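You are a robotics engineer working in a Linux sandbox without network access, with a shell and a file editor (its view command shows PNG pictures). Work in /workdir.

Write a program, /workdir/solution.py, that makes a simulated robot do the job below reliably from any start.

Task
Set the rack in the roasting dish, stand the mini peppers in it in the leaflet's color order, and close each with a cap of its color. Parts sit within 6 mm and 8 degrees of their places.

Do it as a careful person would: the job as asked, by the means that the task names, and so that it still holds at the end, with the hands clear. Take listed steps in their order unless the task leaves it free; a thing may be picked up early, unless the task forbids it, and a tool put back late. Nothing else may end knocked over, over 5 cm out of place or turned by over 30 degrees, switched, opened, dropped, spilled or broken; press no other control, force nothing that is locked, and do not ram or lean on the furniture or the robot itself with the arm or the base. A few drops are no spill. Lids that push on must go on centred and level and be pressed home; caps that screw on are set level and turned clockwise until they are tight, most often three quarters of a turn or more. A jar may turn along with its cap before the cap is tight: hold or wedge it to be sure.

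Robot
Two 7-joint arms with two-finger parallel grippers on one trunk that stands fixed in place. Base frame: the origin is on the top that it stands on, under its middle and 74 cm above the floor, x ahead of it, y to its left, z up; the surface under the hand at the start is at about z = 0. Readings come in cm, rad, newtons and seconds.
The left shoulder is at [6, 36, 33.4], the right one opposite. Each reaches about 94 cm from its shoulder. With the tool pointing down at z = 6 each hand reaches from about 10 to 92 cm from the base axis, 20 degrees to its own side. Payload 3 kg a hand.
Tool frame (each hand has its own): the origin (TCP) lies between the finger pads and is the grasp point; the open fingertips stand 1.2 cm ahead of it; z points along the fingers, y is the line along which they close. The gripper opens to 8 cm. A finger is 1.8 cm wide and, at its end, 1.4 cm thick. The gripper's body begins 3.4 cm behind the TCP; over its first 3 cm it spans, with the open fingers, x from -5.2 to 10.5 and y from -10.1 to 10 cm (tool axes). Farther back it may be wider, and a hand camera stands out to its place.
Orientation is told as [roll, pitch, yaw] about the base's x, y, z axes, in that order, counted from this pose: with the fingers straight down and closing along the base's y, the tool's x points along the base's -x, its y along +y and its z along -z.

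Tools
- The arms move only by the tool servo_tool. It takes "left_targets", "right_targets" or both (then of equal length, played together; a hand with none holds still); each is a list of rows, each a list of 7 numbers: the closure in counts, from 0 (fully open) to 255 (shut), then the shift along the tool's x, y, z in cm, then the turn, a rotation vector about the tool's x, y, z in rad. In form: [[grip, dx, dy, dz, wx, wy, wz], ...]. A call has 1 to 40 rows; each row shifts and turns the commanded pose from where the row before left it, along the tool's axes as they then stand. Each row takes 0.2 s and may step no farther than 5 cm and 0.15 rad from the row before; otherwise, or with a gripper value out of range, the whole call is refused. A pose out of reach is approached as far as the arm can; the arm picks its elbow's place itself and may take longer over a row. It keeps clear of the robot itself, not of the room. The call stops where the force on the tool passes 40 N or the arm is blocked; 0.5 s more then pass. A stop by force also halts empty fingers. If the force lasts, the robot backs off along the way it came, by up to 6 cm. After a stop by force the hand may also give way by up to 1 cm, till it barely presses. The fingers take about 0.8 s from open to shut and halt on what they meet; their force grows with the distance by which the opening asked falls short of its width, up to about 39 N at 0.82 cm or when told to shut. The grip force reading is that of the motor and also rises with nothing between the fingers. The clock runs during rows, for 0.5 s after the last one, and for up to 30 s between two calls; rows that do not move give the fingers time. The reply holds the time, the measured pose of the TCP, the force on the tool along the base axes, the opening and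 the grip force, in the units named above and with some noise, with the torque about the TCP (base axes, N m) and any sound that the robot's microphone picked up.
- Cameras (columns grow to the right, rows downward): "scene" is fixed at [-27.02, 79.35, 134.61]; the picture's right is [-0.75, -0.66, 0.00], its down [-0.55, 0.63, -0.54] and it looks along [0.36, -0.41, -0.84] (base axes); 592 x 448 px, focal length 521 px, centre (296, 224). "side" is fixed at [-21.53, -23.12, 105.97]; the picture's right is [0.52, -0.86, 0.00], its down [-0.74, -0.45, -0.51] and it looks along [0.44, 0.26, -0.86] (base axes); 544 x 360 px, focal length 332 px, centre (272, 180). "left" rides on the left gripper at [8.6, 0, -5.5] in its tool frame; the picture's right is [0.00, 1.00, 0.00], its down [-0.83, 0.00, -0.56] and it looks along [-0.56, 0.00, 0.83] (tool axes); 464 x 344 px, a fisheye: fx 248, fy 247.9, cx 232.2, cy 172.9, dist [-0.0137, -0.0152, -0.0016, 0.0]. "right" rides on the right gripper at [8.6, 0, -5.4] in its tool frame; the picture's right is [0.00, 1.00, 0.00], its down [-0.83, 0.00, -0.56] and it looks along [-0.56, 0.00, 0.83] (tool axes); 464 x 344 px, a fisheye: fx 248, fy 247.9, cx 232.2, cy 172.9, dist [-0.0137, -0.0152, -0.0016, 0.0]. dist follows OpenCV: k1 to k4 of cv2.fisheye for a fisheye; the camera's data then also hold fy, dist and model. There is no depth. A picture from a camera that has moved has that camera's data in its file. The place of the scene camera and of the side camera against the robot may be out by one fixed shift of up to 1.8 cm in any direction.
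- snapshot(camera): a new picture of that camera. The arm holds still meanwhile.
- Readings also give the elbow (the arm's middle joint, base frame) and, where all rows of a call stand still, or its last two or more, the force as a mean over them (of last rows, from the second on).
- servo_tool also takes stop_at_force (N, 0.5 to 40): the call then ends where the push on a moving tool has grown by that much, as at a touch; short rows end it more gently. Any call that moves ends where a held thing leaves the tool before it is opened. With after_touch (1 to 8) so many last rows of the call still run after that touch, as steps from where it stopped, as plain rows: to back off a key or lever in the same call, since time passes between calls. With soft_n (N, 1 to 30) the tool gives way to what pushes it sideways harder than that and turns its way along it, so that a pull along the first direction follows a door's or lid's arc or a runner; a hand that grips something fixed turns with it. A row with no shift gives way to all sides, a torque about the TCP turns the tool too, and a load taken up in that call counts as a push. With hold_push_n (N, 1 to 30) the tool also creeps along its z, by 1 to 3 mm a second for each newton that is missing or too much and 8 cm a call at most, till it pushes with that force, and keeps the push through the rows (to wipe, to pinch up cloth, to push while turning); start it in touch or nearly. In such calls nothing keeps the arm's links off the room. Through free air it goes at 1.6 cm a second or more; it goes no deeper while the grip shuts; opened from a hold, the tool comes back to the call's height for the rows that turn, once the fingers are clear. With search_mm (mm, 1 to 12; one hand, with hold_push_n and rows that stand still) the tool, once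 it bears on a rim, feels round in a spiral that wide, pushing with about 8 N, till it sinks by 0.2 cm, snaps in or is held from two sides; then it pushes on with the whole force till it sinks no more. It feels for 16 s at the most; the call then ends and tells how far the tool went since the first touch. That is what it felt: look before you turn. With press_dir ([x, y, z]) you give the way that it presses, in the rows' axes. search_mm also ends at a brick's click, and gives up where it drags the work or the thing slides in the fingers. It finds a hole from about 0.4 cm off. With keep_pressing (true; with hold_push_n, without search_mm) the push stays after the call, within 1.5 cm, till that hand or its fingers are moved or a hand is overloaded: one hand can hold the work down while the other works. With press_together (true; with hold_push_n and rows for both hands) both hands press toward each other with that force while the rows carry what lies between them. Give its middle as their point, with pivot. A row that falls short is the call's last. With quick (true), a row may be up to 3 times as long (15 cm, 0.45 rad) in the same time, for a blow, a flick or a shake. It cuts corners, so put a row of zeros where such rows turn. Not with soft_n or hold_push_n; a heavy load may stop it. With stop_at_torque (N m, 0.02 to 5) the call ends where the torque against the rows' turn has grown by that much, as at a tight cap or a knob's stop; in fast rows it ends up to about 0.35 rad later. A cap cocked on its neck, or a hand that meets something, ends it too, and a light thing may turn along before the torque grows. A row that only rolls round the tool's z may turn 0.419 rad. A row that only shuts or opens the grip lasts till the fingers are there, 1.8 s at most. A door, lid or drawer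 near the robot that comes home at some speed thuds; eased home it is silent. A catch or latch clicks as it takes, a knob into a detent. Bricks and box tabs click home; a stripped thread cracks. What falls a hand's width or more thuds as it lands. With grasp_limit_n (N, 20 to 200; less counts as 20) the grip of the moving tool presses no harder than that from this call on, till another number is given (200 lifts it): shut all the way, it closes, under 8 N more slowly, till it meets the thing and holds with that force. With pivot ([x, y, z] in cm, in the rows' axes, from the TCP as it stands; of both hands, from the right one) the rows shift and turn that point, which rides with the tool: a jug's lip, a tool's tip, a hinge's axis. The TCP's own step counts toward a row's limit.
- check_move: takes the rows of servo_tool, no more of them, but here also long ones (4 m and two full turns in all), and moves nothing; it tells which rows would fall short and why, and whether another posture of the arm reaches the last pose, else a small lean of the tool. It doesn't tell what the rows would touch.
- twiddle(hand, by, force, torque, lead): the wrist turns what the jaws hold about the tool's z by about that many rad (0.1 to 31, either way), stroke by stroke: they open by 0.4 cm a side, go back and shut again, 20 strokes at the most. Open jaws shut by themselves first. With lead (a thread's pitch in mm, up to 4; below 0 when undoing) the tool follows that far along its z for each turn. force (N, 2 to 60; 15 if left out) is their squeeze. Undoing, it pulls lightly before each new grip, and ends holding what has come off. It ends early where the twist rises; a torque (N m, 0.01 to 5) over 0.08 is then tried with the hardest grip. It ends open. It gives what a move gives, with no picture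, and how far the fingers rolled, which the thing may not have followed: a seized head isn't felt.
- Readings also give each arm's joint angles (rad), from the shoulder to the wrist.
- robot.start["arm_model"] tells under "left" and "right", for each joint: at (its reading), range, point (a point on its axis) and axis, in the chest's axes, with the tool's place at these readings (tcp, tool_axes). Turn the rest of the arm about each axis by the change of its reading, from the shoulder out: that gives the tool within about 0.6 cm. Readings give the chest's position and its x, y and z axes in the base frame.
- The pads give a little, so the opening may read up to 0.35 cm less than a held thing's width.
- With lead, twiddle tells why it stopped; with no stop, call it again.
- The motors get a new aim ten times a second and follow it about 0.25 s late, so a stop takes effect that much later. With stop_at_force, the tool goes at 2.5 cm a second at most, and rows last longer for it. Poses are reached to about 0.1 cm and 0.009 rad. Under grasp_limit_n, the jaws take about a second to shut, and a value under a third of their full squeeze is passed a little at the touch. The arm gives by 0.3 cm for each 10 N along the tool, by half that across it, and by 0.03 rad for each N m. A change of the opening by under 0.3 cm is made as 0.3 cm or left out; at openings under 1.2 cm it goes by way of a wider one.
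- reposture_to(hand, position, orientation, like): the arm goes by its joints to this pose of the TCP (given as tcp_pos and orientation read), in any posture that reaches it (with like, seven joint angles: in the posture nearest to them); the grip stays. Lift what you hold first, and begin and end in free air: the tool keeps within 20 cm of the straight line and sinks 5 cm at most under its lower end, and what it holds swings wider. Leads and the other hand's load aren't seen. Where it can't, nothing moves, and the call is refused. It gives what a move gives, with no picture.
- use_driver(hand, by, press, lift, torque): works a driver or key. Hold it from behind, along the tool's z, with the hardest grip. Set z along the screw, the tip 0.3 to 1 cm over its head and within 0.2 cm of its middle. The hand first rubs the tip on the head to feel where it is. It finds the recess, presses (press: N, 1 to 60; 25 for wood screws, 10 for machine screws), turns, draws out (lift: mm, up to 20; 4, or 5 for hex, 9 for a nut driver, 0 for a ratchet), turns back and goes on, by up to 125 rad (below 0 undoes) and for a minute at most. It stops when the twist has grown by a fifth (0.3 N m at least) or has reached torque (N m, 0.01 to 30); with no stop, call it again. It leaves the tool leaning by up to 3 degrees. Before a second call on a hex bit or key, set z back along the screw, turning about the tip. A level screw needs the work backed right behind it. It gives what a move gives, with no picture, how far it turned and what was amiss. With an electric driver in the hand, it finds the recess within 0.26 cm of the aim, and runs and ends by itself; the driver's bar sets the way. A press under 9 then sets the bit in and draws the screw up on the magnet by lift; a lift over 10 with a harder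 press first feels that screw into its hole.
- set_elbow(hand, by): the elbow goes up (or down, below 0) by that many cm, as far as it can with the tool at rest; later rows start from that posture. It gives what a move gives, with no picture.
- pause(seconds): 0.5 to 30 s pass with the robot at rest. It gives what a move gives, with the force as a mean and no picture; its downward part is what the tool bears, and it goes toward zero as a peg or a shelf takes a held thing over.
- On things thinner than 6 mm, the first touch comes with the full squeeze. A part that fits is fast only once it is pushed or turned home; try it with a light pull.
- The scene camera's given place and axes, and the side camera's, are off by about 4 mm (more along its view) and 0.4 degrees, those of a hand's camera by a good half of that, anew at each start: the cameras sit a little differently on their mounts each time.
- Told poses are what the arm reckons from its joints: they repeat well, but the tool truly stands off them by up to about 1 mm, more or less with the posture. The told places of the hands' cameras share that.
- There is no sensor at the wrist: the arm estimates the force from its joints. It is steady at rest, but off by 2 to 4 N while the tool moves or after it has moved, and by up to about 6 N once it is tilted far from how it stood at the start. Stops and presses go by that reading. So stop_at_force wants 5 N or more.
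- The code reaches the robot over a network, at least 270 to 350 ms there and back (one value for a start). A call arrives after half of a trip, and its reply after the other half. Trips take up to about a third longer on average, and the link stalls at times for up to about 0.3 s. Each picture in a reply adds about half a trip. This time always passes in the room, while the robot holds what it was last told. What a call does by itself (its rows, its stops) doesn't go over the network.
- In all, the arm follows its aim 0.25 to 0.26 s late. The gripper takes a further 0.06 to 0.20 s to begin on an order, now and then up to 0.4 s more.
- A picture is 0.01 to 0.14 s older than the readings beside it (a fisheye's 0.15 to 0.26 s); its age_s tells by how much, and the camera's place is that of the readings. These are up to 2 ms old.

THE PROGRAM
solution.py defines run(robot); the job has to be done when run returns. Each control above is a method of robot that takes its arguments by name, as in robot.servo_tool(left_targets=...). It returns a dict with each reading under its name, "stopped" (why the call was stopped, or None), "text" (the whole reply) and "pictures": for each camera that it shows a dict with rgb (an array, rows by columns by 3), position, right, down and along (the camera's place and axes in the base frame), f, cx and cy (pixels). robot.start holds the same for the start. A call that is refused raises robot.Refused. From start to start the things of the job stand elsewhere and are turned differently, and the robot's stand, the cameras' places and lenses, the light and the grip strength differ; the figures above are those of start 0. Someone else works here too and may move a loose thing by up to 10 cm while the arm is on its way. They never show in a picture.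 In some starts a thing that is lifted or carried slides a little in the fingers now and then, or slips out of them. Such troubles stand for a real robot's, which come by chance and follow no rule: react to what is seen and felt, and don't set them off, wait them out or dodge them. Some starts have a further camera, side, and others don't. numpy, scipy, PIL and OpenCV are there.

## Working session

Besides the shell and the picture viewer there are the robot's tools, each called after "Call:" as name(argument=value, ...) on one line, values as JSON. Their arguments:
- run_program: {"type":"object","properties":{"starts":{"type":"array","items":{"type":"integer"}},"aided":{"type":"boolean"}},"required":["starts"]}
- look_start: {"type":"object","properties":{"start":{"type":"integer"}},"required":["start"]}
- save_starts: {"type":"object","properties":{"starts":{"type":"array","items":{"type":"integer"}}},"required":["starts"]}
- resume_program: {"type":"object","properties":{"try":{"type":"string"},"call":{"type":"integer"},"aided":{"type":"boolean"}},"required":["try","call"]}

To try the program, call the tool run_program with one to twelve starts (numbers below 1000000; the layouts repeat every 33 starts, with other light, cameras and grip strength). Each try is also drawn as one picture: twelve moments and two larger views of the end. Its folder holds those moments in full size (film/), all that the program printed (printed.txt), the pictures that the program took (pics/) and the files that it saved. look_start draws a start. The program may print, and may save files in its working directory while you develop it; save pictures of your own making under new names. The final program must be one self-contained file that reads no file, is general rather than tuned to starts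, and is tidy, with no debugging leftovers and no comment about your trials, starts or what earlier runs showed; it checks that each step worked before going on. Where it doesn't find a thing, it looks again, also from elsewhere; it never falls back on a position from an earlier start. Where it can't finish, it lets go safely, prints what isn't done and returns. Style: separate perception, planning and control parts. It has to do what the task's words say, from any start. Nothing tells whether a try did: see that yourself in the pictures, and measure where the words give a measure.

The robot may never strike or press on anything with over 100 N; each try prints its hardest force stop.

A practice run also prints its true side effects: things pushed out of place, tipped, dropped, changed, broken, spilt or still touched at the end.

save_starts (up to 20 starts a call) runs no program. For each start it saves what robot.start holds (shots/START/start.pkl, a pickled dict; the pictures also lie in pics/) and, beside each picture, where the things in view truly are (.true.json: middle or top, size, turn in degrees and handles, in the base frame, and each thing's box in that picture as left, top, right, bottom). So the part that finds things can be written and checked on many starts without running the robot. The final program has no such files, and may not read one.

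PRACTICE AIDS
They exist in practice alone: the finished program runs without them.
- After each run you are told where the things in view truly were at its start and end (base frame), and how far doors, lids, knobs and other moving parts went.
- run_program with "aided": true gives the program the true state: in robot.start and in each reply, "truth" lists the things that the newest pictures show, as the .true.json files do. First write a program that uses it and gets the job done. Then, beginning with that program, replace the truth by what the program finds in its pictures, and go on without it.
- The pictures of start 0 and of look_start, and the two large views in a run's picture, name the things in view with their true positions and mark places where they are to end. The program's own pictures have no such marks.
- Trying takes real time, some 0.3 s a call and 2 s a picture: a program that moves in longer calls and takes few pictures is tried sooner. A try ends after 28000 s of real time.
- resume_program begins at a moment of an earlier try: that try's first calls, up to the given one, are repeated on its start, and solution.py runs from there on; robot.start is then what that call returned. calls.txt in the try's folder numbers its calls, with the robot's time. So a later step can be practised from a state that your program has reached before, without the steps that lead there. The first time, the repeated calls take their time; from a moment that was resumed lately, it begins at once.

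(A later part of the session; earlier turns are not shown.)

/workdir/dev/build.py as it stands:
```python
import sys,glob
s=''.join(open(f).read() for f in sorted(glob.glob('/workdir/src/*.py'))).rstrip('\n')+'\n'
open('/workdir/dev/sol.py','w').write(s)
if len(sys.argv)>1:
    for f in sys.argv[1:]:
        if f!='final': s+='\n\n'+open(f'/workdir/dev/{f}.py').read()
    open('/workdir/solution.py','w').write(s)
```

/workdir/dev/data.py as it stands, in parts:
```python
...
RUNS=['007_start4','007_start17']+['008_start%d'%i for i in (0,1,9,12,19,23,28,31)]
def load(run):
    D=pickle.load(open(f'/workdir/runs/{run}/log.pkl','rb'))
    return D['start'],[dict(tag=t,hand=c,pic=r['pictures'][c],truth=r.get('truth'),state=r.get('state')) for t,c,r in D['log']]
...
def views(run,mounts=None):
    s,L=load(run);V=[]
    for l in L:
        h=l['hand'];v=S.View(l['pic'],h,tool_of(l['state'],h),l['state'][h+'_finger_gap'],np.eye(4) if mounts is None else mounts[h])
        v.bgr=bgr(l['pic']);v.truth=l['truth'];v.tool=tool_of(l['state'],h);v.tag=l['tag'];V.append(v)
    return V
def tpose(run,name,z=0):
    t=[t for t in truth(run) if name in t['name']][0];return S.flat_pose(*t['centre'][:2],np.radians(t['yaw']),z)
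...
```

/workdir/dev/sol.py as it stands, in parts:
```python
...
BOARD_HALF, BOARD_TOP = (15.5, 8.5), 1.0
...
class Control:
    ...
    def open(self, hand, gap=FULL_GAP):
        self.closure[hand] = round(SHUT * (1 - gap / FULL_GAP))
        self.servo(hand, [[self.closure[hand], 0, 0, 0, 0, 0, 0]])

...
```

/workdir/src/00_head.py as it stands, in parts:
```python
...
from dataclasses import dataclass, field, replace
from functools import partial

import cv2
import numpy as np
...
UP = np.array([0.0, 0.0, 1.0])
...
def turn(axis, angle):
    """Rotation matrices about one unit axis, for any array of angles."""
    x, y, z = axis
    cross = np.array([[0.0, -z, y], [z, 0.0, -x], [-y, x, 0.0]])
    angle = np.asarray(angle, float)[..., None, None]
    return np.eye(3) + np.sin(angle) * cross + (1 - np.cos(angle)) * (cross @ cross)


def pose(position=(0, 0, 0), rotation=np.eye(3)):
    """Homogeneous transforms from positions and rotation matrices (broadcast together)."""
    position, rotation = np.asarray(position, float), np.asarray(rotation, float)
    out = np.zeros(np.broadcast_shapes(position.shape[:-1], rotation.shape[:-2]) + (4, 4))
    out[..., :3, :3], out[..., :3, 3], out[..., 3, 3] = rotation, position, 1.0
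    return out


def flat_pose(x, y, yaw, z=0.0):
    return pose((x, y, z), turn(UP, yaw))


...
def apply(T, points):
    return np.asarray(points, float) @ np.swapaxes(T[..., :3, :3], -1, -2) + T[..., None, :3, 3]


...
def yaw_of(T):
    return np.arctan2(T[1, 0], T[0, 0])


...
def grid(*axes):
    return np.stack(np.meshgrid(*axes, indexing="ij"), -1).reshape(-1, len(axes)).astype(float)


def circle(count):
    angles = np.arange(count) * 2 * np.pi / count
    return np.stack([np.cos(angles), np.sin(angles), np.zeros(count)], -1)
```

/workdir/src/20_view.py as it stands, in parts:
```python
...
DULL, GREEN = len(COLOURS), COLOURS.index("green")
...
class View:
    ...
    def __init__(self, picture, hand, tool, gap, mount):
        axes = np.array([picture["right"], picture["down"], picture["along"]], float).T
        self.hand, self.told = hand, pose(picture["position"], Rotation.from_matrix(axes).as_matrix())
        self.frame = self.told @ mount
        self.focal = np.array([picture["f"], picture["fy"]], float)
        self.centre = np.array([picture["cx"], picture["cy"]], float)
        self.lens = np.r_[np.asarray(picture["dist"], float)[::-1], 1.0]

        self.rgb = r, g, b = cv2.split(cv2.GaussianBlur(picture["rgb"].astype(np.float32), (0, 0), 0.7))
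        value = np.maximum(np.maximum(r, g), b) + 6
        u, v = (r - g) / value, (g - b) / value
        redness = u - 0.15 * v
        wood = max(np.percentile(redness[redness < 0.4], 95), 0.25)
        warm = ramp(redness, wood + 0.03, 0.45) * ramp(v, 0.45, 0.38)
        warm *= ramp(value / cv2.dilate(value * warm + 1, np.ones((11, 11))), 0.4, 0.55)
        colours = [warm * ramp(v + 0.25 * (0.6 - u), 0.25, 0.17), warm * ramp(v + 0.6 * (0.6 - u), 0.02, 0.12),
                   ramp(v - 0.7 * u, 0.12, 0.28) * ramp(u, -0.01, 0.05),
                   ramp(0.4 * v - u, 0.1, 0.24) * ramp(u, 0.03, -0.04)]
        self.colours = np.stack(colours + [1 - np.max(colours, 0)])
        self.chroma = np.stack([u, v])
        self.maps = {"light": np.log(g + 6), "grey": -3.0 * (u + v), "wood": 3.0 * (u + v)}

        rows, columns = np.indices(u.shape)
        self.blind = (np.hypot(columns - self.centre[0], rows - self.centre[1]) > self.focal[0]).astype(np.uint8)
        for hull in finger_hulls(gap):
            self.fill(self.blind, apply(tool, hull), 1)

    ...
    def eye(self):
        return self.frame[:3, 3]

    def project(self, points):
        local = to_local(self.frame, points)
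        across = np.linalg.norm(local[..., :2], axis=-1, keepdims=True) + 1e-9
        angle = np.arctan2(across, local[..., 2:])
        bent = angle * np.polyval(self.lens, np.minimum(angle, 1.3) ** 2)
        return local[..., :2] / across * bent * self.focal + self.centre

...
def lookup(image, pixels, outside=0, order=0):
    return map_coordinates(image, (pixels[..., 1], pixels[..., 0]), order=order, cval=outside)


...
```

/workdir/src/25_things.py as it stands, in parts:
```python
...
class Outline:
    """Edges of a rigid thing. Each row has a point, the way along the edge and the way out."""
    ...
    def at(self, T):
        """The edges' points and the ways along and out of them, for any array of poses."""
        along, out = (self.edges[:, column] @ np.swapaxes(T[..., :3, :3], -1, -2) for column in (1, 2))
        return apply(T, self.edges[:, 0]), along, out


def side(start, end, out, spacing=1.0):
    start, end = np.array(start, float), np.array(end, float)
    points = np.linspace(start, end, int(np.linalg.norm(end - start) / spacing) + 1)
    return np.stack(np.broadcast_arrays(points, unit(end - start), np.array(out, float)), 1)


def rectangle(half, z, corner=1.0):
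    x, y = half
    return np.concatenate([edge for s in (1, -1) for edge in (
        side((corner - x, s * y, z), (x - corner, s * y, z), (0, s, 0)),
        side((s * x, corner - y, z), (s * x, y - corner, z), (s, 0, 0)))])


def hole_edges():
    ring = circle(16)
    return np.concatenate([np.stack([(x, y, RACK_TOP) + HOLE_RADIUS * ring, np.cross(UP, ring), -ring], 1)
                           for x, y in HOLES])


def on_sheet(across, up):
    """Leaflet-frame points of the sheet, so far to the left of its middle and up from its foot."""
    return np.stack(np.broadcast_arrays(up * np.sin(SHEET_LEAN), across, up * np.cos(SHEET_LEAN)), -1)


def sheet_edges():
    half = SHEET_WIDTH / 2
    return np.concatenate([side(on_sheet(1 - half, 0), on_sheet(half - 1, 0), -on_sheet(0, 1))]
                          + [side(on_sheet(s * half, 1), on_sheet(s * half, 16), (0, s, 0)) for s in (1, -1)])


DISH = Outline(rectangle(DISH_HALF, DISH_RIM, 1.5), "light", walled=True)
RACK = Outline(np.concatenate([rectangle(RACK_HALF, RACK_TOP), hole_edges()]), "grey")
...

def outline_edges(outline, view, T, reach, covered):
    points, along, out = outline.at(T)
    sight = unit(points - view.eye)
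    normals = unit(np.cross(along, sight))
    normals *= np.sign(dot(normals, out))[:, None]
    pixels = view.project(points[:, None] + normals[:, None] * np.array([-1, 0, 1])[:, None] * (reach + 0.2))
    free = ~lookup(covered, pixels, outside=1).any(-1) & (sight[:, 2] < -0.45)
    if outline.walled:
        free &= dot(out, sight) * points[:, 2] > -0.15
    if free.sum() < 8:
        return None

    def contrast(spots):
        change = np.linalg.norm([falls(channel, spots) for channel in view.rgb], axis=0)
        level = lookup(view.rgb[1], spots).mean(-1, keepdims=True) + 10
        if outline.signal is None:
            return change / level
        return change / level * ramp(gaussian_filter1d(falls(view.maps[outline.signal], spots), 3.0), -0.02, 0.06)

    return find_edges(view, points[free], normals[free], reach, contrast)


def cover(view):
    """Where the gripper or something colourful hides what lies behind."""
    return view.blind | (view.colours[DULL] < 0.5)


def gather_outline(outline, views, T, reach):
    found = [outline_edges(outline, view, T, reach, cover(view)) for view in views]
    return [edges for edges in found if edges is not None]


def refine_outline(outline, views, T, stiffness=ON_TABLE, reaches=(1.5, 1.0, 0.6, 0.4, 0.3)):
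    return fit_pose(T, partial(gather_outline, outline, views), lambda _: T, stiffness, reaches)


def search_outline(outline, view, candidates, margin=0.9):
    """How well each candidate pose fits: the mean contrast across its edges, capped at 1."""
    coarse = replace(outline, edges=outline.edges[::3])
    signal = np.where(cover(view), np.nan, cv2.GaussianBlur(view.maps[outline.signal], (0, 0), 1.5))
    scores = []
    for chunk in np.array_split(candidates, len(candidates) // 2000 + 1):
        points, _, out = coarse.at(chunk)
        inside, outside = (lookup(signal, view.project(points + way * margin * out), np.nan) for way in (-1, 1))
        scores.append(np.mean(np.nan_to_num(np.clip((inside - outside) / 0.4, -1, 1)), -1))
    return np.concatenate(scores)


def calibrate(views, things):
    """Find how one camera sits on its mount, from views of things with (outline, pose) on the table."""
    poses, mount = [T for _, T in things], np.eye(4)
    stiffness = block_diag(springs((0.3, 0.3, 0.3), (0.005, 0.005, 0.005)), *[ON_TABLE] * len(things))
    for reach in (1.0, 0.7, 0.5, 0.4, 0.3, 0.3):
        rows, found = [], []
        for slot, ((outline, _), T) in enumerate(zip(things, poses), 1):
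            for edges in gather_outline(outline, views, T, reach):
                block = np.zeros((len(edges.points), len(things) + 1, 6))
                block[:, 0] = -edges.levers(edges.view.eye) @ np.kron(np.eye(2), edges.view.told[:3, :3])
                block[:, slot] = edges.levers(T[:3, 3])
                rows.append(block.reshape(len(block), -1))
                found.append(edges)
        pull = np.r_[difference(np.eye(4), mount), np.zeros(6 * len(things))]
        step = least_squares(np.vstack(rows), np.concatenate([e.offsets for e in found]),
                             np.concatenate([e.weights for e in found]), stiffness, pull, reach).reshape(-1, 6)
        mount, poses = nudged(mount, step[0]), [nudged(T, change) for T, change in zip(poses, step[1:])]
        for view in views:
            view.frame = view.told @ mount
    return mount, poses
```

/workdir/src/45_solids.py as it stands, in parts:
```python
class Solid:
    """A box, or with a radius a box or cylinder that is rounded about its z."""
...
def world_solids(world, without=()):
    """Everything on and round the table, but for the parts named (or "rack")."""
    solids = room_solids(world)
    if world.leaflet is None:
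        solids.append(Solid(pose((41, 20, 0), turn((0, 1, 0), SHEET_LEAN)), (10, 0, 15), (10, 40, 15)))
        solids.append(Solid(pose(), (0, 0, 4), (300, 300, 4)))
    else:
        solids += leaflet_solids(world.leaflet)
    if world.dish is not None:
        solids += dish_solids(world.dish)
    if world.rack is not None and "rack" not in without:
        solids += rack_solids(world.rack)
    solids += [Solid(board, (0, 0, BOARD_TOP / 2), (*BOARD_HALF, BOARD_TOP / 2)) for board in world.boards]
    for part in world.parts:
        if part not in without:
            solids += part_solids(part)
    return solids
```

View /workdir/view/a.png

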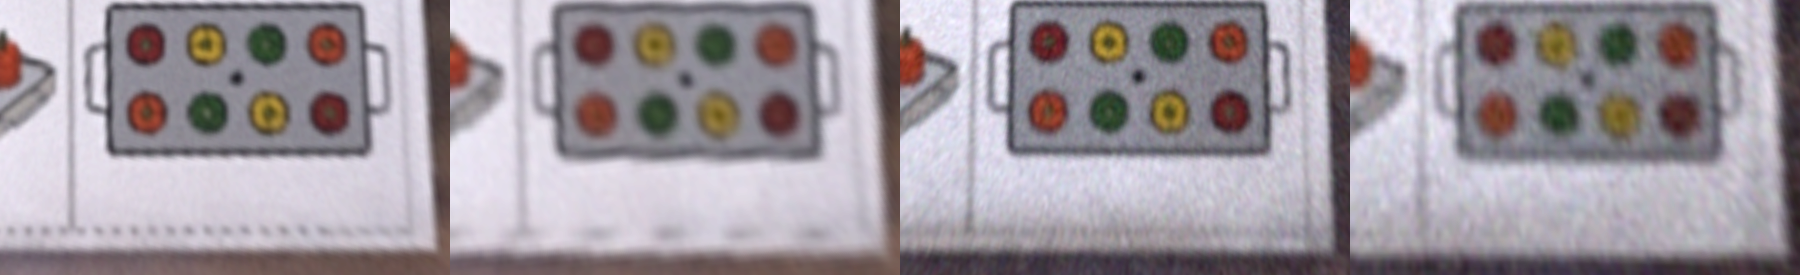

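```bash
cd /workdir && cat > src/10_model.py <<'EOF'
# ----------------------------------------------------------------------------------------------
# The things of the job
# ----------------------------------------------------------------------------------------------

COLOURS = ("red", "orange", "yellow", "green")

DISH_HALF, DISH_RIM, DISH_FLOOR, DISH_WALL = (17.25, 9.5), 3.4, 0.4, 0.3
RACK_HALF, RACK_TOP = (16.65, 8.9), 2.4
KNOB_RADIUS, KNOB_TOP = 0.87, 5.0
HOLES, HOLE_RADIUS = grid((4.3, -4.3), (12.0, 4.0, -4.0, -12.0))[:, ::-1], 2.55
BOARD_HALVES, BOARD_TOP = ((16.4, 8.95), (15.85, 8.0)), 1.0
SHEET_WIDTH, SHEET_HEIGHT, SHEET_LEAN, SHEET_FOOT = 42.0, 29.7, np.radians(25), 20.0
PLAN_SCALE = (0.304, 0.318)     # of the leaflet's drawing of the rack from above


@dataclass(frozen=True, eq=False)
class Shape:
    """A round part with four lobes. Its origin is the middle of its bottom; z points to its top."""
    name: str
    profile: tuple          # (height, radius) of the coloured skin
    middle: float           # height of the skin's middle
    width: float            # opening of the fingers that hold it
    grip_height: float      # where the pads take it
    rests: tuple            # tilts at which it lies still


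PEPPER = Shape("pepper", ((0.0, 1.2), (0.3, 1.65), (1.0, 2.0), (2.4, 2.3), (4.2, 2.48), (5.6, 2.48)),
               middle=2.9, width=4.85, grip_height=3.9, rests=(0.0, np.radians(85), np.pi))
CAP = Shape("cap", ((0.7, 2.33), (1.1, 2.3), (1.6, 2.0), (1.95, 1.35)),
            middle=1.2, width=4.5, grip_height=1.2, rests=(0.0, np.radians(30), np.radians(130)))
PLUG, STEM = ((0.0, 1.35), (0.7, 1.65)), ((2.0, 0.4), (3.9, 0.4))
PEPPER_HEIGHT, MOUTH_RADIUS, STUFFING_TOP, LOBES = 5.6, 1.95, 5.0, 0.035


@dataclass(eq=False)
class Part:
    shape: Shape
    colour: str
    pose: np.ndarray
    views: list = field(default_factory=list)   # the latest pictures that show it at this pose
    score: float = 0.0                          # how well it matched them, up to 1

    @property
    def centre(self):
        return self.pose[:3, 3] + self.shape.middle * self.pose[:3, 2]

    def __str__(self):
        return f"{self.colour} {self.shape.name}"


@dataclass
class World:
    """What is known of the table. Dish, rack and boards have their x along their long side."""
    corner: np.ndarray = field(default_factory=lambda: np.array([66.0, -51.0]))
    leaflet: np.ndarray = None
    dish: np.ndarray = None
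    rack: np.ndarray = None
    boards: list = field(default_factory=list)      # (half sizes, pose)
    parts: list = field(default_factory=list)


EOF
python3 - <<'EOF'
s=open('src/45_solids.py').read()
s=s.replace("solids += [Solid(board, (0, 0, BOARD_TOP / 2), (*BOARD_HALF, BOARD_TOP / 2)) for board in world.boards]","solids += [Solid(board, (0, 0, BOARD_TOP / 2), (*half, BOARD_TOP / 2)) for half, board in world.boards]")
open('src/45_solids.py','w').write(s)
s=open('src/00_head.py').read()
s=s.replace('''def flat_pose(x, y, yaw, z=0.0):
    return pose((x, y, z), turn(UP, yaw))''','''def flat_pose(x, y, yaw, z=0.0):
    return pose(np.stack(np.broadcast_arrays(x, y, z), -1), turn(UP, yaw))''')
open('src/00_head.py','w').write(s)
s=open('src/20_view.py').read()
s=s.replace('''        self.maps = {"light": np.log(g + 6), "grey": -3.0 * (u + v), "wood": 3.0 * (u + v)}''','''        self.maps = {"light": np.log(g + 6), "pale": np.log(b + 6), "dark": -np.log(b + 6)}''')
open('src/20_view.py','w').write(s)
s=open('src/25_things.py').read()
a=s.index('DISH = Outline');b=s.index('def outline_edges')
s=s[:a]+'''DISH = Outline(rectangle(DISH_HALF, DISH_RIM, 1.5), "pale", walled=True)
RACK = Outline(np.concatenate([rectangle(RACK_HALF, RACK_TOP), hole_edges()]), "pale")
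BOARDS = [Outline(rectangle(half, BOARD_TOP), "light", walled=True) for half in BOARD_HALVES]
SHEET = Outline(sheet_edges(), "pale")
WALLS = Outline(np.concatenate([side((0, 2, 0), (0, 45, 0), (1, 0, 0)),
                                side((-2, 0, 0), (-45, 0, 0), (0, -1, 0))]), "dark")


'''+s[b:]
a=s.index('def search_outline');b=s.index('def calibrate')
s=s[:a]+'''def support(outline, views, T):
    """The share of the outline's visible points at which the pictures have an edge."""
    found = gather_outline(outline, views, T, 0.6)
    hits = sum(np.sum((np.abs(edges.offsets) < 0.3) & (edges.weights > 0)) for edges in found)
    return hits / (sum(len(edges.points) for edges in found) + 15)


def contrasts(outline, view, spots, margin):
    """For each spot (x, y, yaw): the mean contrast across the outline's edges, at most 1."""
    coarse = replace(outline, edges=outline.edges[::3])
    signal = np.where(cover(view), np.nan, cv2.GaussianBlur(view.maps[outline.signal], (0, 0), 1.5))
    scores = []
    for chunk in np.array_split(spots, len(spots) // 2000 + 1):
        points, _, out = coarse.at(flat_pose(*chunk.T))
        inside, outside = (lookup(signal, view.project(points + way * margin * out), np.nan) for way in (-1, 1))
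        scores.append(np.mean(np.nan_to_num(np.clip((inside - outside) / 0.4, -1, 1)), -1))
    return np.concatenate(scores)


def locate(outline, views, spots, taken=()):
    """The best pose on the table among and between the spots, clear of the poses taken; and its support."""
    for T in taken:
        spots = spots[np.linalg.norm(spots[:, :2] - T[:2, 3], axis=1) > 14.0]
    between = grid(np.arange(-1.5, 1.6, 0.75), np.arange(-1.5, 1.6, 0.75), np.radians(np.arange(-5, 5.1, 2.5)))
    best = None, 0.0
    for view in views:
        middles = apply(flat_pose(*spots.T), [outline.edges[:, 0].mean(0)])[:, 0]
        near = spots[np.linalg.norm(view.project(middles) - view.centre, axis=1) < 0.7 * view.focal[0]]
        if len(near) == 0:
            continue
        for spot in near[np.argsort(-contrasts(outline, view, near, 1.6))[:4]]:
            spot = spot + between[np.argmax(contrasts(outline, view, spot + between, 0.7))]
            T = refine_outline(outline, views, flat_pose(*spot))
            best = max(best, (T, support(outline, views, T)), key=itemgetter(1))
    return best


def read_order(view, leaflet):
    """The colour of each hole in the leaflet's drawing from above, or None if it isn't clear."""
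    middles = grid(np.arange(-17, 17, 0.2), np.arange(2, 22, 0.2))
    dots = HOLES * PLAN_SCALE * (-1, 1)
    gaps = np.vstack([dots + (1.2, 0), dots - (1.2, 0), dots * (1, 0)])
    ring = 0.4 * circle(8)[:, :2]

    def pixels(spots):
        return view.project(on_sheet(spots[..., 0], spots[..., 1]) @ leaflet[:3, :3].T + leaflet[:3, 3])

    vivid = (1 - view.colours[DULL]) * (1 - view.blind)
    in_dots = lookup(vivid, pixels(middles[:, None, None] + dots[:, None] + ring)).mean(-1)
    score = (in_dots.mean(1) + in_dots.min(1)) / 2 - lookup(vivid, pixels(middles[:, None] + gaps)).mean(1)
    if score.max() < 0.5:
        return None
    middle = middles[score > score.max() - 0.05].mean(0)
    u, v = (lookup(channel, pixels(middle + dots[:, None] + ring), order=1).mean(-1) for channel in view.chroma)
    by_hue = np.argsort(np.arctan2(v, u))
    if np.diff(np.arctan2(v, u)[by_hue])[1::2].min() < 0.1:
        return None
    return [COLOURS[rank // 2] for rank in np.argsort(by_hue)]


'''+s[b:]
open('src/25_things.py','w').write(s)
s=open('src/00_head.py').read()
s=s.replace("from functools import partial\n","from functools import partial\nfrom operator import itemgetter\n")
open('src/00_head.py','w').write(s)
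EOF
python3 dev/build.py && cat > /tmp/q.py <<'EOF'
import sys,time;sys.path.insert(0,'/workdir/dev')
from data import *
np.set_printoptions(precision=1,suppress=True,linewidth=200)
M=pickle.load(open('/tmp/mounts.pkl','rb'));WW={}
f=lambda T:np.array([T[0,3],T[1,3],np.degrees(S.yaw_of(T))])
for r in RUNS:
    A=views(r,dict(left=M[r],right=np.eye(4)));V=A[:3];t=time.time()
    xs,ys=np.arange(10,72,2),np.arange(-64,90,2)
    flat=S.grid(xs,ys,np.radians(np.arange(-180,0,7.5)))
    rack,s1=S.locate(S.RACK,V,flat);dish,s2=S.locate(S.DISH,V,flat,[rack])
    b1,s3=S.locate(S.BOARDS[0],V,flat,[rack,dish]);b2,s4=S.locate(S.BOARDS[1],V,flat,[rack,dish,b1])
    lf,s5=S.locate(S.SHEET,V,S.grid(xs,ys,np.radians(np.arange(-30,31,7.5))))
    w,s6=S.locate(S.WALLS,V,S.grid(np.arange(56,100,2),np.arange(-90,-40,2),[0]))
    o=[S.read_order(A[k],lf) for k in (1,8,7)]
    print(r[4:],np.array([s1,s2,s3,s4,s5,s6])*100,f(rack)-f(tpose(r,'rack')),f(dish)-f(tpose(r,'dish')),f(b1),f(b2),f(lf),f(w)[:2],[x and ''.join(c[0] for c in x) for x in o],'%.0fs'%(time.time()-t))
    WW[r]=dict(corner=w[:2,3],leaflet=lf,dish=dish,rack=rack,boards=list(zip(S.BOARD_HALVES,(b1,b2))))
pickle.dump(WW,open('/tmp/worlds.pkl','wb'))
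EOF
python3 /tmp/q.py
```

```text
start4 [96.1 78.9 60.1 75.6 67.1 81.2] [ 0.1 -0.  -0. ] [ 0.1 -0.1 -0.3] [ 28.7 -17.8 -90.2] [ 48.   63.4 -90. ] [46.  15.8  1.6] [ 73.1 -53.4] ['ogyrrygo', 'ogyrrygo', None] 4s
start17 [95.8 91.4 79.8 89.5 84.9 81.6] [-0.1  0.   0. ] [-0.   0.   0.1] [ 25.3 -24.6 -98.5] [ 42.8  58.5 -89.7] [44.5 14.6 -5.1] [ 68.  -57.7] ['ogyrrygo', 'ogyrrygo', None] 4s
start0 [96.5 91.9 83.1 77.5 79.8 69.6] [-0.1  0.  -0.1] [-0.2 -0.   0.1] [ 28.9 -23.1 -89.7] [ 47.8  58.5 -90.1] [44.2  8.1 -3.6] [ 73.1 -58.9] ['ogyrrygo', 'ogyrrygo', None] 4s
start1 [96.5 89.1 88.7 80.8 89.1 76.9] [-0.  -0.1  0. ] [-0.1 -0.1 -0.4] [ 29.3 -22.5 -90.9] [ 47.9  58.5 -90.1] [49.1 13.8 -9.7] [ 73.5 -58.6] ['ogyrrygo', 'ogyrrygo', None] 4s
start9 [96.5 70.1 80.4 81.  78.9 84.9] [ 0.1 -0.2 -0.1] [ 0.1 -0.1 -0.5] [ 29.3 -22.8 -90.3] [ 48.   58.4 -90.1] [48.3 11.4  9.5] [ 73.2 -58.4] [None, 'ogyrrygo', None] 4s
start12 [96.5 81.1 77.1 81.1 85.8 86.1] [ 0.   0.  -0.4] [-0.1 -0.1 -0.4] [ 28.6 -22.2 -90.3] [ 49.   57.6 -91.5] [48.4 12.8  5.2] [ 72.9 -57.7] [None, 'ogyrrygo', None] 3s
start19 [96.8 91.5 85.  79.7 80.4 67. ] [-0.1  0.1  0.3] [-0.1  0.1  0.5] [ 29.  -32.6 -90.1] [ 47.4  50.  -90.7] [ 47.    2.2 -10. ] [ 73.2 -68.2] ['ogyrrygo', 'ogyrrygo', None] 3s
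start23 [96.4 92.4 88.1 83.9 86.4 85.7] [-0.   0.1  0.2] [0.  0.  0.2] [ 29.  -22.7 -90.1] [ 47.9  58.5 -89.9] [48.2 14.7  5.1] [ 73.2 -58.2] [None, 'ogyrrygo', None] 3s
start28 [95.3 90.5 83.5 85.9 79.  86.3] [ 0.2  0.  -0. ] [ 0.1  0.1 -0.1] [ 24.  -17.6 -90.1] [ 43.1  63.4 -90. ] [40.3 22.3 -0.6] [ 67.8 -53. ] ['ogyrrygo', 'ogyrrygo', 'ogyrrygo'] 4s
start31 [96.1 92.9 87.9 80.  87.4 86. ] [-0.  -0.2  0.3] [-0.1 -0.1 -0.3] [ 29.  -22.6 -89.9] [ 47.8  58.3 -90. ] [49.3 15.9  7. ] [ 73.  -57.7] [None, 'ogyrrygo', None] 4s
```

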